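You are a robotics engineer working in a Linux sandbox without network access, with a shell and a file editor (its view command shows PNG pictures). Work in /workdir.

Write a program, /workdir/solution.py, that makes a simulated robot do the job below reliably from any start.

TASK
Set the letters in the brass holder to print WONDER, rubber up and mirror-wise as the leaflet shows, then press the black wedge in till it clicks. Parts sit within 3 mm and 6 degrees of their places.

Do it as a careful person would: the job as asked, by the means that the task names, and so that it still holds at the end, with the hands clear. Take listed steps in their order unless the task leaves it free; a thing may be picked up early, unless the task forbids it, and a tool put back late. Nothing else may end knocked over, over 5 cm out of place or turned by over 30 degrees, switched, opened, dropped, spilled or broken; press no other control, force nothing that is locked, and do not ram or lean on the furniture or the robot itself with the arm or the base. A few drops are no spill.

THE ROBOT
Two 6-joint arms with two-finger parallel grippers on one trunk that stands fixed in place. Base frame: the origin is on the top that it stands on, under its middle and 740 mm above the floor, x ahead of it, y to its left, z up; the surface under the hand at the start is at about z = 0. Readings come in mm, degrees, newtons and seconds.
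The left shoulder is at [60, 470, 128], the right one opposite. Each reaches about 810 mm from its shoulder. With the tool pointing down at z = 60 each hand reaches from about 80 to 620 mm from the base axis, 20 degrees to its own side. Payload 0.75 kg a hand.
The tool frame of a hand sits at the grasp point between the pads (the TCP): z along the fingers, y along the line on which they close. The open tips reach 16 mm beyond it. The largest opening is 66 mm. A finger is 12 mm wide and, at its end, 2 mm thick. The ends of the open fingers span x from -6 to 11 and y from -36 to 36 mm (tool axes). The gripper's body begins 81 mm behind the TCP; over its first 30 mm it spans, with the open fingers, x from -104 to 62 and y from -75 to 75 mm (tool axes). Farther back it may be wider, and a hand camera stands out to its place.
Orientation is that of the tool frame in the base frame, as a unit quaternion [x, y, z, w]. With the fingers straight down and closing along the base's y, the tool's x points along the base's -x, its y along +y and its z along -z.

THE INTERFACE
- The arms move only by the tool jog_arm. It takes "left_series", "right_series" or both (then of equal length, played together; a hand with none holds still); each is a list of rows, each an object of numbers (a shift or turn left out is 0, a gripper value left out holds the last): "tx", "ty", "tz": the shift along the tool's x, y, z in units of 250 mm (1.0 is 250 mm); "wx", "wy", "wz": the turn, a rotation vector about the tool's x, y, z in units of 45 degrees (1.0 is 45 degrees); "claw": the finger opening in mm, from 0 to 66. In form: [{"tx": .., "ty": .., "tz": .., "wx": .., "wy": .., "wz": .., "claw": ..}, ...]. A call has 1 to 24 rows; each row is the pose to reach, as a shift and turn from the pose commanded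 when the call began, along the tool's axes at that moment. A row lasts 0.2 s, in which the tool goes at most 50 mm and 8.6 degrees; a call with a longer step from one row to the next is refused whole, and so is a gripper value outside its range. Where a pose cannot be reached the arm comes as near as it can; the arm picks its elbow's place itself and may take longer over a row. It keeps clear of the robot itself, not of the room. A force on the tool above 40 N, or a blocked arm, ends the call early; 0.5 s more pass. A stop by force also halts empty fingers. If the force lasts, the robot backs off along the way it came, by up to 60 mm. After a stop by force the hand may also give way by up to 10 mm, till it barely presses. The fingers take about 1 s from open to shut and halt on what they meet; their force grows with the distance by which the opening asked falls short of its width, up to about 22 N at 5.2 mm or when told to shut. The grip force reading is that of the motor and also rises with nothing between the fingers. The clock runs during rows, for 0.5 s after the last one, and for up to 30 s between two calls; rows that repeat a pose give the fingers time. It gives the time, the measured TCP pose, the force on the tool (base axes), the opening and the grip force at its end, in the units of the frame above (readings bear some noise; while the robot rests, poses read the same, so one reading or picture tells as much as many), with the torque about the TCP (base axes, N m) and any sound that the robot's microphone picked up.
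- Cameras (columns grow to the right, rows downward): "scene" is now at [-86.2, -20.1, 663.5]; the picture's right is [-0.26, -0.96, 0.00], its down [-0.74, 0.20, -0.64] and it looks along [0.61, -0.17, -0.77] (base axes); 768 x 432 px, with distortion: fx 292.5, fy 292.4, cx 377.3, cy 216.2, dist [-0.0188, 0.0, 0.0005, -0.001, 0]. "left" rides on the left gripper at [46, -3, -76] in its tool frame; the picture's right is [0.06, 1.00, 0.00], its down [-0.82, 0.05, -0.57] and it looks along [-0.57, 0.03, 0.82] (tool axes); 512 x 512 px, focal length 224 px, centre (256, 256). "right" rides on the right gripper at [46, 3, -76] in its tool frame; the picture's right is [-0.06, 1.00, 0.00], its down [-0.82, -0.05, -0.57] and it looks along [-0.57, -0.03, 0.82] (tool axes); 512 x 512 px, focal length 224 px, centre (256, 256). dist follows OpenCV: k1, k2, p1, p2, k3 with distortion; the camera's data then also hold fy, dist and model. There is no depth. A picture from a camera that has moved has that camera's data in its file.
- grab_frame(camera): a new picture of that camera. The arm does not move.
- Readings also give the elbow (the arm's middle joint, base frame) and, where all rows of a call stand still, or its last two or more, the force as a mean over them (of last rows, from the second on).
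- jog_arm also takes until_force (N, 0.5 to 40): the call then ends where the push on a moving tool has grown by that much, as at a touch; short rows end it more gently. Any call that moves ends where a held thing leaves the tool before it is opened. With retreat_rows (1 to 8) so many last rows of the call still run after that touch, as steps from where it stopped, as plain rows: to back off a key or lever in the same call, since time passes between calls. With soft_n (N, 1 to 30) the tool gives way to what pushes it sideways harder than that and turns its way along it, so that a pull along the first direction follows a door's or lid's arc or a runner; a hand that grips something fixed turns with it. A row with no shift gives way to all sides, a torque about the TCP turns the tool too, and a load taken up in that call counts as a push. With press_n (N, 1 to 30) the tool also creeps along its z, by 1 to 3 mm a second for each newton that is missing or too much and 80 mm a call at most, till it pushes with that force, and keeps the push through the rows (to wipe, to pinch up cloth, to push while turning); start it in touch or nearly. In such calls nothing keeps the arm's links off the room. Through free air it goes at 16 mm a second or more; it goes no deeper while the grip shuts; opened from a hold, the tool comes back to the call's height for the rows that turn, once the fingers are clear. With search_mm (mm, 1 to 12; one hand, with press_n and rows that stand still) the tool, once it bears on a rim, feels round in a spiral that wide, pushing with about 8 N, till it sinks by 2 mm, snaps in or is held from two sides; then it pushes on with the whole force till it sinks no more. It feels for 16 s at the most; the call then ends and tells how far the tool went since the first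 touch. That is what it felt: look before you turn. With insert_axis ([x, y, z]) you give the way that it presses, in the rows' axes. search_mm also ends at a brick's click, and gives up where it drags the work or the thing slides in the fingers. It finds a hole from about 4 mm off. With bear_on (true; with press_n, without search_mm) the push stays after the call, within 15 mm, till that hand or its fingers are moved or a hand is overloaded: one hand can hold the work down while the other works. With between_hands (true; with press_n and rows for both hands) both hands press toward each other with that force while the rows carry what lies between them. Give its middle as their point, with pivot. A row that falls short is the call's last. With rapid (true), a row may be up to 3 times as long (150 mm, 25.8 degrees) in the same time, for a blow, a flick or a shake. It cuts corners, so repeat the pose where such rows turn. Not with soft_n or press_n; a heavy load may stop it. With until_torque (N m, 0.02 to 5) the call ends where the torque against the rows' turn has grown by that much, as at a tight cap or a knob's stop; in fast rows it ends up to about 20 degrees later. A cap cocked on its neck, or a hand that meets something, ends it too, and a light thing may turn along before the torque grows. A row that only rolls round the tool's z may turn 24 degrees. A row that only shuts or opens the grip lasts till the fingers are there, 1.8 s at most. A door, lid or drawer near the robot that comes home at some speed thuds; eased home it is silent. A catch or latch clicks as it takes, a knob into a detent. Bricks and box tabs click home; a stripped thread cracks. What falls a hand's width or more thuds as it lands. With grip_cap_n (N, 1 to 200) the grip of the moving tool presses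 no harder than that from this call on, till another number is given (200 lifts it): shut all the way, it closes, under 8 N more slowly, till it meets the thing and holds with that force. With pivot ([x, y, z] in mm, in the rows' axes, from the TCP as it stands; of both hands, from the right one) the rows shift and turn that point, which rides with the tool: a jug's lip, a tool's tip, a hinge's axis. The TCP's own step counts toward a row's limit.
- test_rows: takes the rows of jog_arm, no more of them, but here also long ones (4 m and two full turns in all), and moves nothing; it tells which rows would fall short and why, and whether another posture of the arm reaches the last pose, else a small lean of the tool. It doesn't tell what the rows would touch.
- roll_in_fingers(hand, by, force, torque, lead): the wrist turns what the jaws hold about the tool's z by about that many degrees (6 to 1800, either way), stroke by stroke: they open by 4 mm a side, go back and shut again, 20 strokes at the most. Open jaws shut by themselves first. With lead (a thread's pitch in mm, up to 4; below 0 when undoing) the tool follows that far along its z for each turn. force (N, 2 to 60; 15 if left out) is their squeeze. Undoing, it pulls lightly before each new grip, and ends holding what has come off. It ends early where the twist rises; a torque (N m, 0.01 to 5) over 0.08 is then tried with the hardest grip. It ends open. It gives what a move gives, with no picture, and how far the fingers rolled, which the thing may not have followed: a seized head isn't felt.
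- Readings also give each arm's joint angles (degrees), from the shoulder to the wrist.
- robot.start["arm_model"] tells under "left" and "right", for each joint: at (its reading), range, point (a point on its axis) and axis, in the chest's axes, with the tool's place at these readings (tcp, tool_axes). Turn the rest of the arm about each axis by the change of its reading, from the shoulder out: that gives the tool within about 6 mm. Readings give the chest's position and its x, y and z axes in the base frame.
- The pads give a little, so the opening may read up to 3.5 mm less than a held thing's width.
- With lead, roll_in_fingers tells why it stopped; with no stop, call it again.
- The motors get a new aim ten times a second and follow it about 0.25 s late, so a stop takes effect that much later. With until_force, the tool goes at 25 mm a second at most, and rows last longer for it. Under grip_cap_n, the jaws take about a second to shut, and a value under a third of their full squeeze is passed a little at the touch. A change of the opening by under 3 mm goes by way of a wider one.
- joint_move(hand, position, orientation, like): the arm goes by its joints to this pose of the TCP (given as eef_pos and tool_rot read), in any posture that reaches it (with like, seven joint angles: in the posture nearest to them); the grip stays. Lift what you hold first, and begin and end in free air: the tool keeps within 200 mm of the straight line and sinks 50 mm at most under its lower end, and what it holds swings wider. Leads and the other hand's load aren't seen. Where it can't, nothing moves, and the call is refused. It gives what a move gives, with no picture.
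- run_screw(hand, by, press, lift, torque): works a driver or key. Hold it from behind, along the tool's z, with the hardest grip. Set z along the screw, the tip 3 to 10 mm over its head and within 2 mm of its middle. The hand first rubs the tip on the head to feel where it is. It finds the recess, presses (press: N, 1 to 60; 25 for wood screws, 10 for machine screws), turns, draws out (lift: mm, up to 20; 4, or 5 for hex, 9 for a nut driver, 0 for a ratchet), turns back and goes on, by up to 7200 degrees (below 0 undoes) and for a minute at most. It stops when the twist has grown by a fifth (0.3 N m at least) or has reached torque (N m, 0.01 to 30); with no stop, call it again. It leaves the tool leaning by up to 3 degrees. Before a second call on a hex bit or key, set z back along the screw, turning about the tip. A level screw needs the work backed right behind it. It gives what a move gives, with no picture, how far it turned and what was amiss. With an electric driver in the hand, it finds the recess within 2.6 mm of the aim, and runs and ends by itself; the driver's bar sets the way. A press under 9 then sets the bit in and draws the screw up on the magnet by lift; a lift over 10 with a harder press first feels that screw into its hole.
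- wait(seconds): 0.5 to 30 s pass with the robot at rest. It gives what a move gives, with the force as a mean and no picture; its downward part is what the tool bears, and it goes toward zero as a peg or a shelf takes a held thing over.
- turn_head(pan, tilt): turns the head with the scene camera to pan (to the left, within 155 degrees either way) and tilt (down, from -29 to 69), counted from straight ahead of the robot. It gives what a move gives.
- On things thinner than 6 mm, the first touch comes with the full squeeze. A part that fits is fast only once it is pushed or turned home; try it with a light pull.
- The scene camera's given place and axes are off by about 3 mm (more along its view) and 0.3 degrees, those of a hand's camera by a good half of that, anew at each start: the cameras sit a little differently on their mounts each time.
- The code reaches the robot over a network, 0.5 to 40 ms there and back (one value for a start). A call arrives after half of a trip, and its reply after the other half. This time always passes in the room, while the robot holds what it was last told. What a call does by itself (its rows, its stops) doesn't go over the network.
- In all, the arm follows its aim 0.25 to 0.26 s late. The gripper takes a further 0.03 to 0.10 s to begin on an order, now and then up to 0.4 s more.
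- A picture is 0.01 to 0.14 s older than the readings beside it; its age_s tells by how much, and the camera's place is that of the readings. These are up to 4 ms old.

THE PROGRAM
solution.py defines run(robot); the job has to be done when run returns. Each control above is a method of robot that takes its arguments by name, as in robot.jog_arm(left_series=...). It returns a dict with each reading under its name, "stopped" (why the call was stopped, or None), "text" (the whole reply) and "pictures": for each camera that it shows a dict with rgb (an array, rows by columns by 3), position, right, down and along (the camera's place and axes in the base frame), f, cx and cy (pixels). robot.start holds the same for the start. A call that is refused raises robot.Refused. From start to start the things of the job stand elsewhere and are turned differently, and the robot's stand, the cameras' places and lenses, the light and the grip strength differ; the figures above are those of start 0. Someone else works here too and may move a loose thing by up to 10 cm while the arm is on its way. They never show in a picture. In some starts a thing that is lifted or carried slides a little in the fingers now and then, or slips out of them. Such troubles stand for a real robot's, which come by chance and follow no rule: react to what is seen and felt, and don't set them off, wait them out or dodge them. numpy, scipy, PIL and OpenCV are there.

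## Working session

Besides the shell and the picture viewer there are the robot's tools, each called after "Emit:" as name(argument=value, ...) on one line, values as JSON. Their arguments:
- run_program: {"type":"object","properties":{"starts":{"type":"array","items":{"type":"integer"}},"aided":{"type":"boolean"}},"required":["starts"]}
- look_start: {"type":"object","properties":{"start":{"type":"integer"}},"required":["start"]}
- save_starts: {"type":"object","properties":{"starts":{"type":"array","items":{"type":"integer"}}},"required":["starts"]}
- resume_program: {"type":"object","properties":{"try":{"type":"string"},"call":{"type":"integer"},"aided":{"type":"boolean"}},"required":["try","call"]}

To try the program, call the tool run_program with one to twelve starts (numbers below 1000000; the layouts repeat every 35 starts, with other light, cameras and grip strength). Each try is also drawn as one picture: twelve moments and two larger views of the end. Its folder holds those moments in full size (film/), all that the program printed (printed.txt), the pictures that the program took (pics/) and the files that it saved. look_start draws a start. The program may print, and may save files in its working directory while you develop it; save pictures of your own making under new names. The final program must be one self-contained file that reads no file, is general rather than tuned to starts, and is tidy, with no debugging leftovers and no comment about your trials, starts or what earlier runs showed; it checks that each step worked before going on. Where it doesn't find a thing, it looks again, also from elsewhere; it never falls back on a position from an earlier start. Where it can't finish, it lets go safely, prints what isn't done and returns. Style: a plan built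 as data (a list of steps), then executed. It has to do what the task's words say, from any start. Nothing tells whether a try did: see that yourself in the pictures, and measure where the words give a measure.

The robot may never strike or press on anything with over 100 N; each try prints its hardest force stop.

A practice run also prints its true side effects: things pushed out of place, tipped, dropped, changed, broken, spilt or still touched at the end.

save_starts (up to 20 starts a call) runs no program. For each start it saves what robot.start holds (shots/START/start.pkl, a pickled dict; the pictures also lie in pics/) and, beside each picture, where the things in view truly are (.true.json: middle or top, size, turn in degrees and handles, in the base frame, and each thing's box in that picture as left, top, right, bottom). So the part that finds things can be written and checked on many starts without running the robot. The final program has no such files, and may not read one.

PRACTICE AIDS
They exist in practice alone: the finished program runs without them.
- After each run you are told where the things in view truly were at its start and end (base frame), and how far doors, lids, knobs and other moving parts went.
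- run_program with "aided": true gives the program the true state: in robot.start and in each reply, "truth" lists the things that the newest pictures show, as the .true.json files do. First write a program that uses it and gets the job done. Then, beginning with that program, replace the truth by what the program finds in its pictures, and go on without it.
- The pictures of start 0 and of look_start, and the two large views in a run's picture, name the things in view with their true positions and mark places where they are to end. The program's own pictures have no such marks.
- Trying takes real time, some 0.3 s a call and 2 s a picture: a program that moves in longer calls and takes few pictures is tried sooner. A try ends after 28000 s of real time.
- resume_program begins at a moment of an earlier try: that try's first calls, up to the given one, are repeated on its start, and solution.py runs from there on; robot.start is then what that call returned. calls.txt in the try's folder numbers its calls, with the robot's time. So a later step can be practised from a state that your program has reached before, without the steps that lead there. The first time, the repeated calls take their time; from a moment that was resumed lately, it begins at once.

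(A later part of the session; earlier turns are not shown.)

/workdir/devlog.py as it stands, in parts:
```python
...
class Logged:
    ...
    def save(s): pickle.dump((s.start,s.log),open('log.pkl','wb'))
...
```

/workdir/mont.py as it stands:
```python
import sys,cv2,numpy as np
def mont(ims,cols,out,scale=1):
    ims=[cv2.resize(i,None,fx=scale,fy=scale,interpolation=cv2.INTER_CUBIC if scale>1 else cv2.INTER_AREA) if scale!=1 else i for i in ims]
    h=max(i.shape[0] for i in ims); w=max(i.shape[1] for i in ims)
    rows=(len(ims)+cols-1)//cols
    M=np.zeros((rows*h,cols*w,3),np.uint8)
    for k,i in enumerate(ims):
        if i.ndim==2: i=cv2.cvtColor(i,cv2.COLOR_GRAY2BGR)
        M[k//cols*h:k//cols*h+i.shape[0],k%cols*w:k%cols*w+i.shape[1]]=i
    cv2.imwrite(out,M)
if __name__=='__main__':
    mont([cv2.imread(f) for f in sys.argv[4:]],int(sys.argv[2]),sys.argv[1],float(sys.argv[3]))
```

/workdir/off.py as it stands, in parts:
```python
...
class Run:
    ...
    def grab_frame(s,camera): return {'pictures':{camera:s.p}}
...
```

```bash
cd /workdir && cat parts/p4*
```

```text
# --------------------------------------------------------------------------------------- the room

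BODY = np.array([[[-30, -75, -112], [30, 75, -81]], [[-106, -23, -135], [-30, 23, -81]],
                 [[30, -10, -90], [62, 10, -66]], [[-32, -32, -220], [32, 32, -112]]], float)
BODY += np.array([[-8], [8]])                    # boxes round the hand, with a margin
FIXED = np.array([(10, 0, z, 28) for z in range(0, 480, 30)]        # balls round the head's post
                 + [(*shoulder[:2], z, 62) for shoulder in SHOULDER.values() for z in (40, 110)]
                 + [(*shoulder[:2] + 82 * spin((0, 0, angle))[:2, 0], 3, 18)
                    for shoulder in SHOULDER.values() for angle in range(0, 360, 15)])
RIM_BALLS = np.array([(x, y, RIM - 5, 5) for x in range(-72, 73, 6) for y in (-15, 15)]
                     + [(x, y, RIM - 5, 5) for x in (-72, 72) for y in (-8, 0, 8)], float)
RASTER = np.array([(x, y, 16) for x in (90, 200, 310, 420) for y in range(-520, 200, 130)
                   if x > 200 or y > -300]       # where to search: a grid, and round the arm's foot
                  + [SHOULDER["right"] + spin((0, 0, angle)) @ (145, 0, -112)
                     for angle in (-35, 5, 45, 85)])
LEAFLET_LEAN, LONGEST_SPAN = np.radians(36), 594.0
FINGERTIP = np.array([3.0, 0.0, 17.0])
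FINGER_EDGES = np.array([[-6.2, 0, 4], [10.7, 0, 4], [-1.5, 0, 16], [8.2, 0, 18]])   # by the row
RESTS = (np.eye(4), turn(y=90), turn(x=90), turn(x=180))             # upright, then tumbled
NEAR_HOLDER = np.array([(x, y, z) for x in range(-104, 105, 2) for y in range(-50, 51, 2)
                        for z in ((30, 51) if abs(x) < 80 and abs(y) < 22 else (10,))])
SET_BALLS = np.array(list(itertools.product((-1, 1), (-6, 6), (17, GLYPH_TOP - 5))))
GRASPS = sorted((abs(pitch) / 12 + abs(along) / 2 + abs(skew) * 0.6, pitch, along, skew)
                for pitch in (0, 12, -12, 24, -24, 34, -36, -48)
                for along in (0, 4, -4) for skew in (0, 15, -15, 30, -30))
TRAVEL_HEIGHT, LOOK_HEIGHT, LAST_LOOK = 100.0, 75.0, 26.0    # the last two: over a grasp
WIDE = 56.0                                      # the opening that goes round a piece in any pose
DETOUR = 5.0                                     # the cost of putting a piece down on the way
Setting = namedtuple("Setting", "cost facing entry end")     # entry and end: along the holder


def finger_boxes(opening):
    one = np.array([[[-4, 0, 6], [10, 5, 18]], [[-7, 0, -6], [13, 12, 6]],
                    [[-15, 0, -30], [16, 24, -6]], [[-20, 0, -81], [20, 40, -30]]], float)
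    one[..., 1] += opening / 2
    return np.concatenate([one, np.sort(one * (1, -1, 1), axis=1)])


def to_wrist(hand, tool):
    return tool[:3, 3] - HAND_LENGTH * tool[:3, 2] - SHOULDER[hand]


def within_reach(hand, tool):
    """A pose drawn in toward the shoulder as far as the arm needs it."""
    wrist = to_wrist(hand, tool)
    part = np.sqrt((LONGEST_SPAN - 4) ** 2 - wrist[2] ** 2) / np.hypot(*wrist[:2])
    return shift(*wrist[:2] * min(part - 1, 0)) @ tool


def raised(hand, tool, height):
    """A pose higher up: back along the tool, but plumb among the things where the arm has room."""
    cramped = apart(tool, pose(SHOULDER[hand])) < 160
    plumb = 0 if cramped else np.clip(60 - tool[2, 3], 0, height)
    return shift(z=plumb) @ tool @ shift(z=(height - plumb) / tool[2, 2])


def lifted(hand, tool, height):
    return within_reach(hand, raised(hand, tool, height))


def to_polar(hand, tool):
    """A pose as bearing and distance from the shoulder, height, heading and lean."""
    x, y, z = tool[:3, 3] - SHOULDER[hand]
    joints = joints_for(hand, tool)
    heading = np.degrees(np.arctan2(-tool[0, 1], tool[1, 1]))
    heading = joints[0] - joints[5] + wrap(heading - joints[0] + joints[5])
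    lean = spin_of(inverse(turn(z=heading) @ DOWN) @ tool)
    return np.r_[np.degrees(np.arctan2(y, x)), np.hypot(x, y), z, heading, lean]


def sweep(hand, stops):
    """The poses of a sweep round the shoulder through polar stops."""
    tools = []
    for a, b in zip(stops, stops[1:]):
        length = np.linalg.norm((np.radians(b[0] - a[0]) * max(a[1], b[1]), *(b - a)[1:3]))
        count = 1 + int(max(length / 30, np.linalg.norm((b - a)[3:]) / 7))
        for bearing, distance, z, heading, *lean in np.linspace(a, b, count + 1)[1:]:
            position = SHOULDER[hand] + spin((0, 0, bearing)) @ (distance, 0, z)
            tools.append(pose(position) @ turn(z=heading) @ DOWN @ turn(*lean))
    return tools


def sweeps(hand, start, goal):
    """Ways from one pose to another: the direct one, then ways over the open middle."""
    ends = to_polar(hand, start), to_polar(hand, goal)
    yield sweep(hand, ends)
    for z, turning in itertools.product((5, 100), (0, 1)):
        hubs = []
        for bearing, _, _, heading, *_ in ends:
            inward = np.clip(bearing, *sorted(-SIDE[hand] * np.array([20, 60])))
            hubs.append(np.r_[inward, 330, z, heading + turning * (inward - bearing), 0, 0, 0])
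        yield sweep(hand, (ends[0], *hubs, ends[1]))


def pitch_of(tool):
    """How far a tool is turned from straight down about the line on which its fingers close."""
    return np.degrees(np.arctan2(tool[2, 0], -tool[2, 2]))


def grasp_width(name, hold):
    return np.ptp(SHAPES[name].corners @ hold[:3, 1])


def holds(name, piece):
    """The ways to take a piece from above, as (effort, the tool's pose in the piece's frame)."""
    corners = carry(piece, SHAPES[name].corners)
    x, y, _ = carry(piece, SHAPES[name].middle)
    z = corners[:, 2].min() + np.clip(np.ptp(corners[:, 2]) - 6, 11, 22)
    for effort, pitch, along, skew in GRASPS:
        for axis, side in itertools.product(np.argsort(abs(piece[2, :3]))[:2], (90, -90)):
            heading = np.degrees(np.arctan2(piece[1, axis], piece[0, axis])) + side + skew
            tip = upright(x, y, heading, z) @ shift(x=along) @ turn(y=pitch) @ DOWN @ shift(z=6)
            yield effort, inverse(piece) @ tip @ pose(-FINGERTIP)


def gripped(name, hold, opening):
    """A hold after the fingers have centred the piece and, if they have shut so far, squared it."""
    middle, piece = SHAPES[name].middle, inverse(hold)
    square = turned(piece, righting(piece, axis=1), middle)
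    if opening < grasp_width(name, inverse(square)) + 0.5:
        piece = square
    return inverse(shift(y=-carry(piece, middle)[1]) @ piece)


class Room:
    """What is known of the things on the table."""

    def __init__(self, arms):
        self.arms = arms
        self.wall, self.leaflet = -590.0, upright(430, -200, 0)      # taken as near, till seen
        self.holder = None
        self.row = []            # the pieces that are set
        self.slack = 0.0         # how far they stand from the holder's plain end
        self.pieces = {}         # the poses of the loose ones that have been told apart
        self.touched = set()     # the pieces that may have tumbled
        self.stopovers = []      # the pieces that have been put down on the way
        self.failed = []         # the hands and tool poses of grasps and looks that have failed
        self.spots = []          # where something small has been seen
        self.shades = []         # a raster over the table, what the head sees worst coming first

    def on_table(self, points):
        """Whether points lie in the part of the table that belongs to this job."""
        x, y = points[..., 0], points[..., 1]
        behind_arm = (x < 150) & (y < -510)
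        return ((carry(inverse(self.leaflet), points)[..., 0] < -4) & (np.hypot(x, y) > 70)
                & (x > -40) & (y > self.wall + 8) & (y < 235) & ~behind_arm)

    def in_holder(self, point, margin=0.0):
        if self.holder is None:
            return False
        x, y, _ = abs(carry(inverse(self.holder), point))
        return bool(x < HOLDER_LENGTH / 2 + margin and y < HOLDER_WIDTH / 2 + margin)

    def seat(self, name):
        return self.holder @ shift(slot(name) + self.slack, 0, FLOOR)

    def middle(self, name):
        return carry(self.pieces[name], SHAPES[name].middle)

    def map_bounds(self, view):
        """Find the dark foot of the side wall and the bright foot of the leaflet."""
        ys = np.arange(-700.0, -540.0)
        floor = np.stack(np.broadcast_arrays(np.arange(200.0, 460, 5)[:, None], ys, 0), -1)
        profile = np.median(view.sample(view.grey, floor), 0)
        self.wall = ys[np.argmax(gaussian_filter1d(profile, 14) - gaussian_filter1d(profile, 3))]
        places = nudges(upright(0, -200, 0), range(360, 620, 3), [0], range(-12, 13))
        line = np.array([(x, y, 0, 1) for y in range(-150, 151, 10) for x in (-5, 5)])
        grey = view.sample(view.grey, np.einsum("nij,pj->npi", places[:, :3], line))
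        step = np.minimum(grey[:, 1::2] - grey[:, ::2], 50).mean(1)
        self.leaflet = places[np.argmax(step - 0.05 * places[:, 0, 3])]

    def map_holder(self, view, table):
        """Find the holder, but not which way round it lies; tells whether it was found."""
        fits = []
        masks = [view.yellowness > BRASS] + [view.warmth > 0.3] * bool(self.row)
        for pixels in itertools.chain(*(view.blobs(table & mask, 80) for mask in masks)):
            (x, y), (a, b), yaw = cv2.minAreaRect(np.float32(view.drop(pixels, 15)[:, :2]))
            if max(a, b) > 65:
                places = nudges(upright(x, y, yaw + 90 * (b > a)), range(-52, 53, 4),
                                range(-9, 10, 3), range(-12, 13, 2))
                guess = view.best_outline(HOLDER, places)
                fits.append(view.fit(HOLDER, guess, (0.1, 0.1, 4, 6, 6, 0.5), (3, 2, 2)))
        fit = max(fits, key=lambda fit: fit.count, default=None)
        if fit is None or fit.share < 0.4:
            return False
        if self.holder is None:
            self.holder = upright(*fit.pose[:2, 3], yaw_of(fit.pose))
        swing = wrap(yaw_of(fit.pose) - yaw_of(self.holder), 180)
        if apart(fit.pose, self.holder) > 12 or abs(swing) > 8:
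            self.holder = upright(*fit.pose[:2, 3], yaw_of(self.holder) + swing)
        return True

    def survey(self, view):
        """Take stock from the head's picture; tells whether the holder is in it."""
        self.map_bounds(view)
        table = self.on_table(view.ground()) & (view.blind == 0)
        found = self.map_holder(view, table)
        for pixels in itertools.chain(*view.things(table & ~self.holder_mask(view), 12)):
            points = view.drop(pixels, 16)
            if np.ptp(points, axis=0).max() < 70:
                self.spots = self.spots_beyond(points.mean(0), 12) + [points.mean(0)]
        around = np.array(list(itertools.product(range(-60, 61, 10), range(-60, 61, 10), [0])))
        light = view.sample(view.grey, RASTER[:, None] + around).mean(1)
        self.shades = list(filter(self.on_table, RASTER[np.argsort(light)]))
        return found

    def holder_mask(self, view):
        """The pixels that may show the holder and the row in it."""
        mask = np.zeros_like(view.blind)
        if self.holder is not None:
            margin = int(10 * view.focal[0] / np.linalg.norm((view.camera - self.holder)[:3, 3]))
            view.cover(mask, carry(self.holder, HOLDER.corners), margin)
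            for name in self.row:
                view.cover(mask, carry(self.seat(name), SHAPES[name].corners), margin)
        return mask > 0

    def legibility(self, view, holder, blind):
        """How well the letters of the row read if the holder lies so; fair if none is in view."""
        matches = []
        for letter in self.row[:LETTERS]:
            seat = holder @ inverse(self.holder) @ self.seat(letter)
            if not view.hidden(view.project(carry(seat, TOPS[letter].corners)), blind).any():
                matches.append(view.reads(letter, seat))
        return np.mean(matches or 0.6)

    def read(self, view, tilt):
        """The loose stamps that stand in a hand's picture, as (letter, fit), the nearest first."""
        found = []
        for top, a, b in view.rubber_tops():
            point = carry(top, (0, 0, RUBBER_TOP))
            if self.on_table(point) and not self.in_holder(point) and view.shows(point):
                found.append(view.read_stamp(top, a, b, tilt))
        return sorted((stamp for stamp in found if stamp and stamp[0] not in self.row),
                      key=lambda stamp: apart(stamp[1].pose, view.camera))

    def notice(self, view, tilt):
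        """Note what a hand's picture shows, and strike out what has gone.

        Gives the patches of wood that are no standing stamp.
        """
        seen, known = {}, np.uint8(self.holder_mask(view))
        for letter, fit in self.read(view, tilt):
            seen[letter] = fit.pose
            view.cover(known, carry(fit.pose, SHAPES[letter].corners))
        warm, dark = view.things(self.on_table(view.ground()) & ((known | view.blind) == 0), 90)
        spots = [view.drop(pixels, 14).mean(0) for pixels in warm]
        wedge = self.spot_wedge(view, [view.drop(pixels, 16).mean(0) for pixels in dark], tilt)
        if wedge is not None:
            seen[WEDGE] = wedge
            spots.append(carry(wedge, SHAPES[WEDGE].middle))
        self.spots = [spot for spot in self.spots if not view.shows(spot, 20)]
        self.spots += [spot for spot in spots if view.shows(spot, 20)]
        for name in list(self.pieces):
            point = self.middle(name)
            if view.shows(point, 20) and all(np.linalg.norm(point - spot) > 24 for spot in spots):
                self.forget(name)
        for name, place in seen.items():
            self.note(name, place)
        return warm

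    @staticmethod
    def spot_tumbled(view, letter, pixels, tilt):
        """The fit of a stamp to a patch of wood: on a side, or if no rubber shows, on its head."""
        spot, rubber = view.drop(pixels, 14).mean(0), view.redness[tuple(pixels.T[::-1])] > 0.22
        rests, least = (RESTS[1:3], 0.7) if rubber.mean() > 0.035 else (RESTS[3:], 0.85)
        if view.shows(spot, 15):
            return view.make_out(SHAPES[letter], lying(letter, spot, rests), tilt, least)
        return None

    def spot_wedge(self, view, spots, tilt):
        """The pose of the loose wedge where it was before, or at one of these dark spots."""
        known = WEDGE in self.pieces and view.shows(self.middle(WEDGE), 16)
        rests, least, fits = RESTS[:1], 0.7, []
        if WEDGE in self.touched:
            rests, least = RESTS, 0.6
            fits += [view.make_out(SHAPES[WEDGE], [self.pieces[WEDGE]], tilt, 0.7)] if known else []
        for spot in spots * (WEDGE not in self.row and not any(fits)):
            if view.shows(spot, 16):
                found = [view.make_out(SHAPES[WEDGE], lying(WEDGE, spot, [rest]), tilt, least)
                         for rest in rests]
                fits += found if any(found) else [
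                    view.make_out(TOPS[WEDGE], lying(WEDGE, spot, rests[:1]), tilt, 0.8)]
< truncated lines 283-297 >
...   scale = view.focal[0] / np.linalg.norm((view.camera - self.holder)[:3, 3])
        stroke = np.ones((1 + 2 * int(3 * scale),) * 2)
        if name == WEDGE:
            black = (view.grey < BLACK + 15) & (view.warmth < 0.15)
            odd = cv2.morphologyEx(np.uint8(black), cv2.MORPH_OPEN, stroke)
        else:
            warm = (view.warmth > 0.3) & (view.redness > 0.05) & (view.yellowness < BRASS)
            wood = cv2.morphologyEx(np.uint8(warm & (view.redness < 0.2)), cv2.MORPH_OPEN, stroke)
            odd = cv2.morphologyEx(np.uint8(warm), cv2.MORPH_CLOSE, stroke)
            odd = odd * np.where(row > tops * wood, 0.3, 1)
        odd = cv2.GaussianBlur(np.float32(odd * (known == 0)), (0, 0), 6 * scale)
        (x, y, z), end = NEAR_HOLDER.T, row_end(len(self.row)) + self.slack
        in_row = (self.slack - CHANNEL_END < x) & (x < end) & (abs(y) < DEPTH / 2 + 2)
        possible = np.where(z > FLOOR + GLYPH_TOP, x < end + 6, ~in_row)
        return possible * view.sample(odd, carry(self.holder, NEAR_HOLDER))

    def note(self, name, place):
        point = carry(place, SHAPES[name].middle)
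        rotation = turn(*righting(place)) @ pose(rotation=place[:3, :3])
        self.pieces[name] = SHAPES[name].resting(rotation, *point[:2])

    def spots_beyond(self, point, distance):
        return [spot for spot in self.spots if np.hypot(*(spot - point)[:2]) > distance]

    def strangers(self):
        """The spots at which no known piece stands."""
        return [spot for spot in self.spots if not self.in_holder(spot, 6) and all(
            np.hypot(*(spot - self.middle(name))[:2]) > 26 for name in self.pieces)]

    def lose(self, name):
        """Count a piece among the unknown things again; it may have tumbled."""
        if name in self.pieces:
            point = self.middle(name)
            self.forget(name)
            self.spots.append(point)
        self.touched.add(name)

    def forget(self, name):
        self.spots = self.spots_beyond(self.middle(name), 20)
        del self.pieces[name]

    def balls(self, without=None, holder=True):
        """Balls (x, y, z, radius) round all that stands about."""
        balls = [FIXED] + [[(*spot, 16)] for spot in self.strangers()]
        balls += [[(*self.middle(name), 16)] for name in self.pieces if name != without]
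        if holder and self.holder is not None:
            balls.append(np.c_[carry(self.holder, RIM_BALLS[:, :3]), RIM_BALLS[:, 3]])
            for name in self.row:
                centres = carry(self.seat(name), SET_BALLS * (WIDTH[name] / 2 - 5, 1, 1))
                balls.append(np.c_[centres, np.full(len(centres), 5)])
        return np.vstack(balls)

    def clearance(self, hand, tool, opening, balls):
        """How many mm a pose is from touching something or from the arm's limits."""
        joints = joints_for(hand, tool)
        limits = (LONGEST_SPAN - np.linalg.norm(to_wrist(hand, tool)), joints[4] - 14,
                  3 * np.min((joints - JOINT_RANGE[0], JOINT_RANGE[1] - joints)) - 24)
        swing, shoulder = np.radians(joints[:2])
        crook = (SHOULDER[hand][1] + UPPER_ARM[2] * np.sin(swing) * np.sin(shoulder)
                 - max(42, 62 * np.cos(swing)))  # the upper arm's corner, toward the wall
        boxes = np.concatenate([BODY, finger_boxes(opening)])
        local = carry(inverse(tool), balls[:, :3])[:, None]
        outside = np.maximum(np.maximum(boxes[:, 0] - local, local - boxes[:, 1]), 0)
        loose = (np.linalg.norm(outside, axis=-1) - balls[:, 3:]).min()
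        corners = carry(tool, boxes[:, np.indices((2, 2, 2)).reshape(3, 8).T, range(3)])
        _, y, z = corners.reshape(-1, 3).T
        behind = carry(inverse(self.leaflet), corners)[..., 0].ravel()
        leaflet = z * np.sin(LEAFLET_LEAN) - behind * np.cos(LEAFLET_LEAN)
        other_job = np.minimum(np.maximum(235 - y, z - 60), np.maximum(275 - y, z - 145))
        return min(*limits, crook - self.wall, loose, z.min(), y.min() - self.wall - 4,
                   leaflet.min(), other_job.min())

    def strain(self, hand, tools, opening, balls, leeway=4):
        """What it costs to bring the tool to these poses; infinite where it does not fit."""
        least = np.inf
        for tool in tools:
            least = min(least, self.clearance(hand, tool, opening, balls))
            if least < -leeway:
                return np.inf
        if not all(self.arms[hand].can_take(tool, min(5, 10 - leeway)) for tool in tools):
            return np.inf
        return max(0, 12 - least) / 8 + max(0, -least) * 2 + 0.5 * (hand == "left")

    def ways(self, hand, goal, opening):
        """The ways to a goal that touch nothing, as (how much roomier they could be, poses)."""
        start, above = (lifted(hand, tool, max(0, TRAVEL_HEIGHT - tool[2, 3]))
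                        for tool in (self.arms[hand].tool(), goal))
        balls = self.balls()
        enough = min(12, *(self.clearance(hand, tool, opening, balls) for tool in (start, above)))
        for tools in sweeps(hand, start, above):
            least = min(self.clearance(hand, tool, opening, balls) for tool in tools)
            if least > min(enough, 0) - 12:
                yield enough - least, [start, *tools, goal]

    def route(self, hand, goal, opening):
        """The poses of the first way to a goal that is roomy, or else of the roomiest."""
        ways = []
        for lack, tools in self.ways(hand, goal, opening):
            ways.append((lack + 100 * (not all(map(self.arms[hand].can_take, tools[1:-1]))), tools))
            if ways[-1][0] < 2:
                break
        if not ways:
            raise Trouble(f"the {hand} arm has no clear way")
        return min(ways, key=lambda way: way[0])[1]

    def viewpoint(self, arm, point, distance, headings=range(0, 360, 30), suits=None):
        """A hand and a pose from which its camera has a point in the clear part of its picture.

        suits, if given, tells which directions from the point to the camera will do.
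        """
        balls, options, least, best = self.balls(), [], np.inf, None
        for hand, heading, pitch, aside in itertools.product(SIDE, headings, (0, 18, -18, -34),
                                                             (0, 60, -60)):
            tool = (pose(point) @ turn(z=heading) @ turn(y=pitch) @ DOWN
                    @ shift(0.09 * distance - 46, aside, 76 - distance))
            rolling = abs(joints_for(hand, tool)[5] - arm.joints()[5]) / 150
            effort = abs(pitch) / 12 + abs(aside) / 40 + (rolling if hand == arm.hand else 3)
            if not suits or suits(direction(point, tool @ self.arms[hand].mount)):
                options.append((effort + self.bad_luck(hand, tool), hand, tool))
        for effort, hand, tool in sorted(options, key=lambda option: option[0]):
            cost = effort + (self.strain(hand, [tool], 60, balls) if effort < least else 0)
            if cost < least and any(self.ways(hand, tool, 60)):
                least, best = cost, (hand, tool)
        return best

    def table_strain(self, hand, name, piece, hold, leeway=4):
        tools = [piece @ hold, *(lifted(hand, piece @ hold, z) for z in (LAST_LOOK, LOOK_HEIGHT))]
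        return self.strain(hand, tools, grasp_width(name, hold) + 13, self.balls(name), leeway)

    def setting(self, hand, name, hold, leeway=0):
        """The best way to set a piece that is held so, if there is one.

        Where the plain end is hard to get at, the row stays short of it until later pieces push it.
        """
        if (abs(hold[1, 1]) < 0.99 or hold[2, 2] > -0.75
                or carry(hold, FINGERTIP)[2] < RIM - FLOOR + 1.5):
            return None
        balls, best = self.balls(without=name, holder=False), Setting(np.inf, None, 0, 0)
        most = min(most_slack(name), self.slack if self.row else np.inf)
        for slack, half in itertools.product(np.unique(np.minimum(range(0, 100, 15), most)),
                                             range(1 + (name in TWO_WAY))):
            end = slot(name) + slack
            entry = slot(name) + GAP + (self.slack if self.row else slack)
            cost, facing = slack / 25, turn(z=180 * half)
            if name == WEDGE:
                entry = end = slot(name) + self.slack / 2
            if name == WEDGE or self.row and self.slack - slack > 5:
                overhang = -carry(facing @ hold, FINGER_EDGES)[:, 0].min() - WIDTH[name] / 2
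                cost += 2 * max(0, overhang + 2.5)       # the piece should meet the row, no finger
            if cost < best.cost:
                tools = [self.holder @ shift(x, 0, FLOOR + z) @ facing @ hold
                         for x, z in ((end, 0), (entry, 0), (entry, 36))]
                tools.append(lifted(hand, tools[0], 55))
                stretch = max(np.linalg.norm(to_wrist(hand, tool)) for tool in tools[:2]) - 545
                cost += max(0, stretch) / 10 + self.strain(hand, tools, DEPTH + 10, balls, leeway)
                if cost < best.cost:
                    best = Setting(cost, facing, entry, end)
        return best if best.cost < np.inf else None

    def free_places(self, name):
        """Roomy places on the table, the handiest first."""
        balls = self.balls(without=name)
        places = np.array([(x, y, 16) for x in range(110, 450, 30) for y in range(-390, 160, 30)
                           if np.hypot(x - 60, abs(y) - 470) > 225])
        room = (np.linalg.norm(places[:, None] - balls[:, :3], axis=-1) - balls[:, 3]).min(1)
        room = np.minimum(room, -carry(inverse(self.leaflet), places)[:, 0] - 30)
        cost = np.linalg.norm(places - (280, -100, 16), axis=1) - 4 * np.minimum(room, 65)
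        return places[np.argsort(cost)][room[np.argsort(cost)] > 28]

    def best_setters(self, name):
        """The few hands and holds that take and set a piece most easily, as (cost, hand, hold)."""
        ways, least = [], np.inf
        for effort, hold in itertools.takewhile(lambda way: 2 * way[0] < least + 2.5,
                                                holds(name, np.eye(4))):
            for hand in SIDE:
                if setting := self.setting(hand, name, hold):
                    ways.append((2 * effort + setting.cost, hand, hold))
                    least = min(least, ways[-1][0])
        return sorted((way for way in ways if way[0] < least + 2.5), key=lambda way: way[0])

    def stopover(self, hand, name, hold, piece):
        """A pose on the table from which a piece that is held so is nearer to being set."""
        rests = [piece @ turn(*hold[:3, 1] * angle) for angle in (0, 90, -90)]
        rests = [pose(rotation=spin(righting(rest)) @ rest[:3, :3]) for rest in rests]
        rest = min(rests, key=lambda rest: lean_of(rest) + 1000 * (abs(pitch_of(rest @ hold)) > 64))
        pitch = pitch_of(rest @ hold)            # what the wrist can't turn, the piece tips back
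        rest = rest @ turn(*hold[:3, 1] * (np.clip(pitch, -52, 38) - pitch))
        z = max(0, 7 - carry(SHAPES[name].resting(rest, 0, 0) @ hold, FINGERTIP)[2])
        setters = self.best_setters(name) if lean_of(rest) < 45 else []
        opening, least, best = self.arms[hand].value("grip_width"), np.inf, None
        for x, y, _ in self.free_places(name):
            for yaw in range(0, 360, 30):
                goal = SHAPES[name].resting(turn(z=yaw) @ rest, x, y, z)
                if (cost := self.table_strain(hand, name, goal, hold)) < least:
                    flat = turned(goal, righting(goal), (0, 0, 0))
                    onward = (way[0] - setters[0][0] + self.table_strain(way[1], name, flat, way[2])
                              for way in setters)
                    cost += min(*onward, 4 * DETOUR) if setters else 0
                    above = lifted(hand, goal @ hold, 45)
                    if cost < least and any(self.ways(hand, above, opening)):
                        least, best = cost, goal
            if least < 1.6:
                break
        return best

    def bad_luck(self, hand, tool):
        """What it costs to try a grasp or a look that is much like those that have failed."""
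        return 2 * DETOUR * sum(np.linalg.norm((tool - failed)[:3, 3]) < 22
                                and angle_between(tool, failed) < 19
                                for other, failed in self.failed if other == hand)

    def best_grab(self, name, point):
        """A hand, a stand-in for the piece's pose and a hold, to close on what is at a point."""
        balls, least, best = self.balls(), np.inf, None
        for higher, hand in itertools.product((0, 3), SIDE):
            piece = upright(*point[:2], yaw_of(self.holder), point[2] - 20 + higher)
            for effort, hold in itertools.takewhile(lambda way: way[0] < least, holds(name, piece)):
                tool = piece @ hold
                cost = effort + higher / 2 + self.bad_luck(hand, tool)
                if cost < least and all(self.clearance(hand, tool, opening, balls) > 2
                                        for opening in (14, 35)):
                    above = lifted(hand, tool, LOOK_HEIGHT)
                    cost += self.strain(hand, [tool, lifted(hand, tool, 20), above], WIDE, balls, 0)
                    if cost < least and any(self.ways(hand, above, WIDE)):
                        least, best = cost, (hand, piece, hold)
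        return best

    def best_pick(self, name, piece):
        """The cheapest hand and hold to pick a piece up with, and whether they can set it."""
        least, best, setters = np.inf, None, self.best_setters(name)
        detour = DETOUR * (1 + self.stopovers.count(name)) + (setters[0][0] if setters else 0)
        for effort, hold in itertools.takewhile(lambda way: way[0] < least, holds(name, piece)):
            for hand in SIDE:
                cost = effort + self.bad_luck(hand, piece @ hold)
                if cost < least:
                    cost += self.table_strain(hand, name, piece, hold)
                if cost < least:
                    onward = detour * (1 if lean_of(piece) < 45 else 2 - self.rights(piece, hold))
                    setting = lean_of(piece) < 45 and self.setting(hand, name, hold)
                    direct = bool(setting) and effort + setting.cost < onward
                    cost += effort + setting.cost if direct else onward
                    above = lifted(hand, piece @ hold, LOOK_HEIGHT)
                    if cost < least and any(self.ways(hand, above, grasp_width(name, hold) + 13)):
                        least, best = cost, (hand, hold, direct)
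        return best

    @staticmethod
    def rights(piece, hold):
        """Whether a quarter turn of the wrist brings a tumbled piece nearer to standing."""
        rests = (piece @ turn(*hold[:3, 1] * angle) for angle in (90, -90))
        return any(lean_of(rest) < lean_of(piece) - 45 and abs(pitch_of(rest @ hold)) < 57
                   for rest in rests)
```

```bash
cd /workdir && sed -n 1,140p parts/p1* && cat mk.sh sab_resume.py && cat ed.py
```

```text
"""Set the rubber letters of WONDER into the brass holder and lock them with the wedge.

Lengths are in mm, angles in degrees, poses are 4 x 4 matrices in the base frame.  A piece's own
frame has its origin under its foot, z up and x along the line of type.  The holder's x points to
the end that takes the wedge, so a piece that is set has the holder's axes.
"""
import itertools
from collections import namedtuple

import cv2
import numpy as np
from scipy.ndimage import gaussian_filter1d, maximum_filter
from scipy.spatial.transform import Rotation

# ------------------------------------------------------------------------------------- the things

WEDGE = "wedge"
ROW = ("R", "E", "D", "N", "O", "W", WEDGE)      # from the holder's plain end, as in the leaflet
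LETTERS = ROW.index(WEDGE)
WIDTH = {"W": 27.0, "O": 21.6, "N": 19.7, "D": 18.0, "E": 14.9, "R": 16.2, "A": 23.0, "S": 13.6,
         WEDGE: 14.0}
TWO_WAY = ("O", "N", "S", WEDGE)                 # the same after half a turn
DEPTH = 22.0
WOOD_TOP, RUBBER_TOP, GLYPH_TOP = 26.8, 29.35, 31.0
WEDGE_TOP, WEDGE_TAPER, WEDGE_FOOT = 28.0, 8.0, 7.5
HOLDER_LENGTH, HOLDER_WIDTH, SOLE, FLOOR, RIM = 154.0, 39.1, 1.0, 11.0, 23.0
CHANNEL_END, MARK = 66.7, 58.0                   # the dark mark on the floor is the wedge's place
GAP = 7.0                                        # between the row and a letter that is let down

GLYPH_ART = """
@GLYPHS@
"""
GLYPHS = {letter: np.array([[".-+#".index(c) / 3 for c in line.split()[i]]
                            for line in block.splitlines()], np.float32)
          for letters, block in zip(("WOND", "ERAS"), GLYPH_ART.strip().split("\n\n"))
          for i, letter in enumerate(letters)}


def row_end(count):
    """Where along the holder a closed-up row of so many pieces ends."""
    return -CHANNEL_END + sum(WIDTH[name] for name in ROW[:count])


def slot(name):
    """Where the middle of a piece belongs along the holder."""
    return row_end(ROW.index(name)) + WIDTH[name] / 2 + (name == WEDGE)


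def most_slack(name):
    """How far a row that ends with this piece may stop short, and leave room for the next one."""
    return max(0.0, CHANNEL_END - row_end(ROW.index(name) + 2) - 2 * GAP)


class Trouble(Exception):
    """A step did not come out as it should."""


# ------------------------------------------------------------------------------------------ poses

def pose(position=(0, 0, 0), rotation=None):
    matrix = np.eye(4)
    matrix[:3, 3] = position
    if rotation is not None:
        matrix[:3, :3] = rotation
    return matrix


def spin(vector):
    return Rotation.from_rotvec(vector, degrees=True).as_matrix()


def spin_of(rotation):
    return Rotation.from_matrix(rotation[:3, :3]).as_rotvec(degrees=True)


def shift(x=0.0, y=0.0, z=0.0):
    return pose((x, y, z))


def turn(x=0.0, y=0.0, z=0.0):
    return pose(rotation=spin((x, y, z)))


def upright(x, y, yaw, z=0.0):
    return shift(x, y, z) @ turn(z=yaw)


def inverse(matrix):
    return pose(-matrix[:3, :3].T @ matrix[:3, 3], matrix[:3, :3].T)


def carry(matrix, points):
    return np.asarray(points) @ matrix[:3, :3].T + matrix[:3, 3]


def yaw_of(matrix):
    return np.degrees(np.arctan2(matrix[1, 0], matrix[0, 0]))


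def lean_of(matrix):
    return np.degrees(np.arccos(np.clip(matrix[2, 2], -1, 1)))


def righting(place, axis=2):
    """The least turn that brings a face of a block square to an axis: flat, for the vertical."""
    normal = place[:3, np.argmax(abs(place[axis, :3]))]
    sine = np.cross(normal * np.sign(normal[axis]), np.eye(3)[axis])
    return np.degrees(sine / np.sinc(np.arcsin(np.linalg.norm(sine)) / np.pi))


def turned(place, vector, point):
    """A pose turned in the base frame about one of its own points."""
    pivot = pose(carry(place, point))
    return pivot @ turn(*vector) @ inverse(pivot) @ place


def angle_between(a, b):
    return np.linalg.norm(spin_of(inverse(a) @ b))


def nudges(place, xs, ys, yaws):
    """A pose shifted along its own level axes and turned about the vertical, in all these ways."""
    frame = upright(*place[:2, 3], yaw_of(place))
    grid = np.array(list(itertools.product(xs, ys, yaws)), float)
    moves = np.tile(np.eye(4), (len(grid), 1, 1))
    moves[:, :3, :3], moves[:, :2, 3] = spin(grid[:, 2:] * (0, 0, 1)), grid[:, :2]
    return frame @ moves @ inverse(frame) @ place


def wrap(angle, period=360):
    return (angle + period / 2) % period - period / 2


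def apart(a, b):
    """Level distance between two poses."""
    return np.hypot(*(a[:2, 3] - b[:2, 3]))


def direction(point, place):
    """The unit vector from a point toward a pose."""
#!/bin/bash
# mk.sh [extra]: dev solution = core + harness (+ sabotage file)
cd /workdir && python3 build.py && cat core.py harness.py $1 > solution.py && python3 -c "import ast;ast.parse(open('solution.py').read())"

def sabotage(R):
    global PLAN
    R.start=dict(R.start); R.start['pictures']={h:R.r.grab_frame(camera=h)['pictures'][h] for h in SIDE}
    def stock(j):
        j.room.row=['R','E','D']; j.room.slack=12; j.room.holder=upright(429,42,-170); j.checked=list(j.room.row); j.room.touched|=set('RED')
        j.arm=j.arms['right']
        for hand in ('right','left'):
            j.use(hand); j.park(); j.arm.calibrate()
        j.survey(); j.view_holder()
    PLAN=[Step('stock',stock)]+PLAN[4:]
def sub(path, old, new):
    path='parts/'+path+'.py' if '.' not in path else path
    s=open(path).read(); assert s.count(old)==1,(path,old,s.count(old)); open(path,'w').write(s.replace(old,new))
def cut(path, start, end, new):
    path='parts/'+path+'.py' if '.' not in path else path
    s=open(path).read(); assert s.count(start)==1,(start,s.count(start)); a=s.index(start); b=s.index(end,a+1) if end else len(s)
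    open(path,'w').write(s[:a]+new+s[b:])
```

```bash
cd /workdir && ls -d */ | tail -30; ls tries 2>/dev/null | tail; find . -maxdepth 2 -name "056_start312" | head; cat harness.py
```

```text
__pycache__/
my/
parts/
pics/
runs/
shots/
start0/
./runs/056_start312


# ======================= DEV HARNESS =======================
import os, sys, pickle, time, traceback
np.set_printoptions(suppress=True, precision=1, linewidth=200)
NAMES={c:f'letter {c.lower()} stamp' for c in 'WONDERAS'}; NAMES['wedge']='locking wedge'; NAMES['holder']='brass letter holder'
class Logged:
    def __init__(s,r): s.r=r; s.start=r.start; s.Refused=r.Refused; s.log=[]; s.n=0; s.last=r.start; s.truth={}; s.hook=None; s.take(r.start)
    def take(s,out):
        for t in out.get('truth') or []: s.truth[t['name']]=t
    def __getattr__(s,name):
        def f(**k):
            if s.hook: s.hook(name,k)
            out=getattr(s.r,name)(**k); s.n+=1
            if name=='grab_frame': say('  pic',max(os.listdir('pics'),key=lambda f:int(f.split('_')[0])) if os.path.isdir('pics') else '') if 0 else None
            if 'clock' in out: s.last=out
            if name=='grab_frame': s.take(out)
            if name!='test_rows' and 'short' in out['text']: say('SHORT',[l for l in out['text'].splitlines() if 'short' in l])
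            if 'leant' in out['text']: say('LEANT',[l for l in out['text'].splitlines() if 'leant' in l])
            if out.get('heard'): say('HEARD',out['heard'],out.get('right_force'),out.get('left_force'))
            if out.get('stopped'): say('STOP',out['stopped'])
            s.log.append((s.n,name,k,{a:b for a,b in out.items() if a!='pictures'})); return out
        return f
R=None; OUT=None; DEPTHS=[0]
def say(*a): print('%3d %5.0f'%(R.n,R.last['clock']),' '*DEPTHS[0],*a,file=OUT,flush=True)
def tpose(name):
    t=R.truth.get(NAMES[name]); return t and upright(*t['centre'][:2],t['yaw'],t['foot_top_z'][0])
def trel(name):
    h,p=tpose('holder'),tpose(name)
    if h is None or p is None: return ''
    return 'TRUE %s dxyz %s yaw %.0f tilt %s'%(name,carry(inverse(h),p[:3,3])-(slot(name),0,0),wrap(yaw_of(p)-yaw_of(h),180 if name in TWO_WAY else 360),R.truth[NAMES[name]]['tilt'])
def desc(m): return '%s %s'%(m[:3,3],spin_of(m))
def trace(cls,name,after=None,before=None):
    f=getattr(cls,name)
    def g(s,*a,**k):
        if before: say(name,before(s,*a,**k))
        DEPTHS[0]+=bool(before)
        try: r=f(s,*a,**k)
        except Trouble as t:
            if before: say('!!',name,t)
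            raise
        finally: DEPTHS[0]-=bool(before)
        if after: say(name,'->',after(s,r,*a,**k))
        return r
    setattr(cls,name,g); return g
def pieces(j): return ' '.join('%s(%d,%d,%d%s)'%(n,p[0,3],p[1,3],yaw_of(p),',L%d'%lean_of(p) if lean_of(p)>5 else '') for n,p in j.room.pieces.items())+' strangers '+str([tuple(np.int32(s[:2]).tolist()) for s in j.room.strangers()])
def rel(j): 
    if not j.held: return desc(j.room.holder)
    m=inverse(j.room.holder)@j.arm.tool()@inverse(j.hold); return 'piece %s %s'%(m[:3,3]-(slot(j.held),0,0),spin_of(m))
def install():
    trace(Job,'pick',before=lambda j,n:n,after=lambda j,r,n:'%s %s w %.1f direct %d hold %s'%(j.held,j.arm.hand,j.arm.value('grip_width'),j.direct,j.held and '%s pitch %.0f'%(j.hold[:3,3],pitch_of(j.hold))))
    trace(Job,'put_down',before=lambda j:j.held,after=lambda j,r:pieces(j))
    trace(Job,'insert',before=lambda j,s:'%s cost %.1f slack %.0f entry %.0f'%(j.held,s.cost,s.end-slot(j.held),s.entry-slot(j.held)))
    trace(Job,'survey',after=lambda j,r:pieces(j)+' H '+desc(j.room.holder))
    trace(Job,'study',after=lambda j,r:pieces(j)+' off '+str(j.arm.offsets))
    trace(Job,'sight_piece',after=lambda j,r,v,n,g:desc(r)+' true '+(desc(tpose(n)) if tpose(n) is not None else ''))
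    trace(Job,'sight_holder',after=lambda j,r,*a:rel(j)+' '+(trel(j.held) if j.held else ''))
    trace(Job,'check_row',after=lambda j,r:'slack %.1f '%j.room.slack+trel(j.room.row[-1]))
    trace(Job,'recover',before=lambda j:'')
    f=View.fit
    def fit(s,shape,guess,spread,*a,**k):
        r=f(s,shape,guess,spread,*a,**k); c=sys._getframe(1).f_code.co_name
        if c in('sight_holder','sight_piece') and r.share<0.8 or c=='make_out' and r.share>0.6 and shape is not SHAPES[WEDGE]: say('  fit',c,'%.2f n%d a%d'%r[1:4],desc(inverse(guess)@r.pose))
        return r
    View.fit=fit
    def recorded(name):
        f=getattr(Job,name)
        def g(s,v,*a,**k):
            r=s.room; REC.append((R.n,name,a,k,dict(camera=v.camera,tool=v.tool,held=s.held,hold=s.hold,holder=r.holder,row=list(r.row),slack=r.slack,tilt=s.arm.tilt_doubt())))
            return f(s,v,*a,**k)
        setattr(Job,name,g)
    for n in ('sight_hold','sight_holder','sight_piece'): recorded(n)
    sh=Job.sight_hold
    def sight_hold(s,v,**k):
        h=s.hold; ok=sh(s,v,**k); d=h@inverse(s.hold)
        if not ok: say('  HOLD UNSURE',k)
        if np.linalg.norm(d[:3,3])>1.5 or angle_between(h,s.hold)>2: say('  SLID',desc(d),k)
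        return ok
    Job.sight_hold=sight_hold
    p=Arm.push
    def push(s,*goals):
        try: p(s,*goals)
        finally:
            j=JOB[0]; say('  push',rel(j) if j.held else (inverse(j.room.holder)@s.tool())[:3,3],'F',j.room.holder[:3,:3].T@s.value('force'),'w',s.value('grip_width'))
    Arm.push=push
    st=Arm.settle
    def settle(s,goal,within,tries):
        n=R.n; d=st(s,goal,within,tries)
        if d>within: say('  settle left %.1f of %.1f after %d'%(d,within,R.n-n))
        return d
    Arm.settle=settle
    ro=Room.route
    def route(s,hand,goal,opening):
        t=ro(s,hand,goal,opening); b=s.balls(); c=[s.clearance(hand,x,opening,b) for x in t[:-1]]
        if min(c)<min(0,c[0],c[-1])-2: say('  TIGHT route %.0f ends %.0f %.0f'%(min(c),c[0],c[-1]))
        return t
    Room.route=route
    i=Job.__init__
    def init(s,r): i(s,r); JOB.append(s)
    Job.__init__=init
JOB=[]; REC=[]
_run=run
def run(robot):
    global R,OUT
    R=Logged(robot); OUT=open('res.txt','w'); install()
    if 'sabotage' in globals(): sabotage(R)
    t=time.process_time()
    try: _run(R)
    finally:
        pickle.dump((R.start,R.log),open('log.pkl','wb')); pickle.dump(REC,open('rec.pkl','wb'))
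        print('calls',R.n,'clock',R.last['clock'],'cpu %.0f'%(time.process_time()-t))
def hrel(name):
    h,t=tpose('holder'),R.truth.get(NAMES[name])
    return '' if h is None or t is None else 'TRUE in holder %s tilt %s'%(carry(inverse(h),t['centre']),t['tilt'])
_install=install
def install():
    _install()
    trace(Job,'grab',before=lambda j,n,p:'%s at %s %s'%(n,carry(inverse(j.room.holder),p),hrel(n)))
    trace(Job,'take',after=lambda j,r,n,*a:'%s %s w %.1f'%(n,r,j.arm.value('grip_width')))
    trace(Job,'search_holder',before=lambda j,n:n,after=lambda j,r,n:hrel(n))
    trace(Job,'view_wedge',after=lambda j,r:'lean %.0f %s %s'%(lean_of(j.room.pieces[WEDGE]),desc(j.room.pieces[WEDGE]),R.truth.get(NAMES[WEDGE]) and [R.truth[NAMES[WEDGE]][k] for k in ('centre','tilt','yaw')]))
    tr=Room.traces
    def traces(r,v,name):
        REC.append((R.n,'stray',(name,),{},dict(camera=v.camera,tool=v.tool,holder=r.holder,row=list(r.row),slack=r.slack,pieces=dict(r.pieces),tilt=1)))
        return tr(r,v,name)
    Room.traces=traces
```

```bash
cd /workdir && sed -n 48,90p runs/056_start312/calls.txt | cut -c1-220; cat runs/056_start312/printed.txt | head -30; ls runs/056_start312/pics | head -40; cat pic2.py
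```

```text
48 71.0 s jog_arm
49 71.0 s grab_frame
50 72.2 s jog_arm
51 73.8 s jog_arm
52 73.8 s grab_frame
53 74.9 s jog_arm
54 76.0 s jog_arm
55 77.6 s jog_arm
56 78.9 s jog_arm
57 80.2 s jog_arm
58 81.5 s jog_arm
59 84.4 s jog_arm
60 85.5 s jog_arm
61 86.7 s jog_arm
62 88.8 s jog_arm
63 91.7 s jog_arm
64 91.7 s grab_frame
65 93.6 s jog_arm
66 93.6 s grab_frame
67 95.9 s jog_arm
68 95.9 s grab_frame
69 99.6 s jog_arm
70 99.6 s grab_frame
71 101.3 s jog_arm
72 101.3 s grab_frame
73 105.3 s jog_arm
74 109.0 s jog_arm
75 110.0 s turn_head
76 110.0 s grab_frame
77 112.6 s jog_arm
78 112.6 s grab_frame
79 117.6 s jog_arm
80 117.6 s grab_frame
81 121.1 s jog_arm
82 121.1 s grab_frame
83 122.7 s jog_arm
84 124.2 s jog_arm
85 125.6 s jog_arm
86 126.9 s jog_arm
87 128.4 s jog_arm
88 129.9 s jog_arm
89 132.0 s jog_arm
90 134.8 s jog_arm
Trying to set the E: the E is not in its place.
Trying to set the E: the E is nowhere to be seen.
Trying to set the E: the E is no longer there.
Trying to set the E: the E is no longer there.
Trying to set the E: the E is no longer there.
Trying to set the E: the E is nowhere to be seen.
Trying to set the E: the E is nowhere to be seen.
Trying to set the E: the E is nowhere to be seen.
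Trying to set the E: the E is nowhere to be seen.
Trying to set the E: the E is nowhere to be seen.
Trying to set the E: the E is nowhere to be seen.
Trying to set the E: the E is nowhere to be seen.
Not done: set the E; set the D; set the N; set the O; set the W; press the wedge in till it clicks; take the hands away.
000_left.json
000_left.png
000_right.json
000_right.png
000_scene.json
000_scene.png
001_left.json
001_left.png
004_right.json
004_right.png
006_scene.json
006_scene.png
008_right.json
008_right.png
011_right.json
011_right.png
013_right.json
013_right.png
018_right.json
018_right.png
020_right.json
020_right.png
023_right.json
023_right.png
038_right.json
038_right.png
040_right.json
040_right.png
043_right.json
043_right.png
048_right.json
048_right.png
051_right.json
051_right.png
056_right.json
056_right.png
060_right.json
060_right.png
063_right.json
063_right.png
import sys,glob,cv2
from mont import mont
ims=[]
for n in sys.argv[2].split(','):
    f=glob.glob('runs/%s/pics/%03d_*.png'%(sys.argv[1],int(n)))[0]; im=cv2.imread(f)[:330,56:456].copy(); cv2.putText(im,n,(5,20),0,0.6,(0,255,0),2); ims.append(im)
mont(ims,4,'my/m1.png',0.9)
```

```bash
cd /workdir && cat > probe61.py <<'EOF'
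import numpy as np
from PIL import Image
def run(robot):
    def show(tag):
        out=robot.grab_frame(camera='right')
        for t in out.get('truth') or []:
            if t['name'] in('letter e stamp','letter r stamp','brass letter holder'): print(tag,t['name'],t['centre'],t['yaw'],t['foot_top_z'],t['tilt'])
        Image.fromarray(out['pictures']['right']['rgb']).save('probe_%s.png'%tag)
    print({k:v for k,v in robot.start.items() if k.startswith('right')})
    show('a')
    robot.wait(seconds=1)
    show('b')
EOF
cp probe61.py solution.py
```

```text
(no output)
```

Emit:
resume_program(try="056_start312", call=61, aided=true)

```text
start 312: the program ran to its end; ended at 88 s after 3 calls; force stops 0; side effects: none; picture: runs/059_start312/film.png
truly, at the start (base frame, mm): brass letter holder middle [301.0, -274.0, 12.0], turned 59.0 degrees; letter r stamp middle [289.0, -397.0, 16.0], turned 57.0 degrees; letter e stamp middle [423.0, 10.0, 16.0], turned -110.0 degrees; letter d stamp middle [420.0, -241.0, 16.0], turned -111.0 degrees; letter n stamp middle [413.0, -351.0, 16.0], turned -166.0 degrees; letter o stamp middle [357.0, -54.0, 16.0], turned -113.0 degrees; letter w stamp middle [190.0, -6.0, 16.0], turned -47.0 degrees; locking wedge middle [140.0, -178.0, 14.0], turned 58.0 degrees; shrine column middle [423.0, 395.0, 69.0], turned -90.0 degrees; shrine column middle [423.0, 335.0, 69.0], turned -90.0 degrees; letter s stamp middle [338.0, -410.0, 16.0], turned -90.0 degrees; shrine plinth middle [318.0, 545.0, 10.0], turned -90.0 degrees; column stand middle [423.0, 365.0, 10.0], turned -90.0 degrees; leaflet middle [626.0, 545.0, 133.0], turned -90.0 degrees; shrine roof middle [298.0, 320.0, 22.0], turned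 -90.0 degrees; brass finial middle [413.0, 270.0, 15.0], turned -90.0 degrees
truly, at the end (base frame, mm): brass letter holder middle [301.0, -274.0, 12.0], turned 59.0 degrees; letter r stamp middle [272.0, -323.0, 27.0], turned 59.0 degrees; letter e stamp middle [290.0, -292.0, 19.0], turned -115.0 degrees; letter d stamp middle [420.0, -241.0, 16.0], turned -111.0 degrees; letter n stamp middle [413.0, -351.0, 16.0], turned -166.0 degrees; letter o stamp middle [357.0, -54.0, 16.0], turned -113.0 degrees; letter w stamp middle [190.0, -6.0, 16.0], turned -47.0 degrees; locking wedge middle [140.0, -178.0, 14.0], turned 58.0 degrees; letter s stamp middle [338.0, -410.0, 16.0], turned -90.0 degrees; shrine column middle [423.0, 395.0, 69.0], turned -90.0 degrees; shrine column middle [423.0, 335.0, 69.0], turned -90.0 degrees; shrine plinth middle [318.0, 545.0, 10.0], turned -90.0 degrees; column stand middle [423.0, 365.0, 10.0], turned -90.0 degrees; letter a stamp middle [268.0, -20.0, 16.0], turned -90.0 degrees; leaflet middle [626.0, 545.0, 133.0], turned -90.0 degrees; shrine roof middle [298.0, 320.0, 22.0], turned -90.0 degrees
{'right_eef_pos': [278.3, -305.5, 48.4], 'right_tool_rot': [-0.475, 0.876, -0.027, -0.08], 'right_force': [-0.9, -0.3, 0.6], 'right_mean force': [-0.02, -0.12, -0.04], 'right_ft_torque': [-0.08, 0.04, 0.06], 'right_grip_width': 33.8, 'right_grasp_force': 0.0, 'right_joint angles': [38.1, 1.5, 0.0, 125.6, -1.7, 62.6, -18.0], 'right_elbow': [112.9, -427.9, 425.9], "right joints allow a turn about the tool's z of": [190.0, -150.0]}
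a brass letter holder [301.0, -274.0, 12.0] 59.0 [0.0, 23.0] 0
a letter r stamp [272.0, -323.0, 27.0] 59.0 [11.0, 42.0] 0
a letter e stamp [290.0, -292.0, 19.0] -115.0 [11.0, 26.0] 90
b brass letter holder [301.0, -274.0, 12.0] 59.0 [0.0, 23.0] 0
b letter r stamp [272.0, -323.0, 27.0] 59.0 [11.0, 42.0] 0
b letter e stamp [290.0, -292.0, 19.0] -115.0 [11.0, 26.0] 90
```

```bash
cd /workdir && cp core.py solution.py; ls runs | tail -3
```

```text
057_start312
058_start312
059_start312
```

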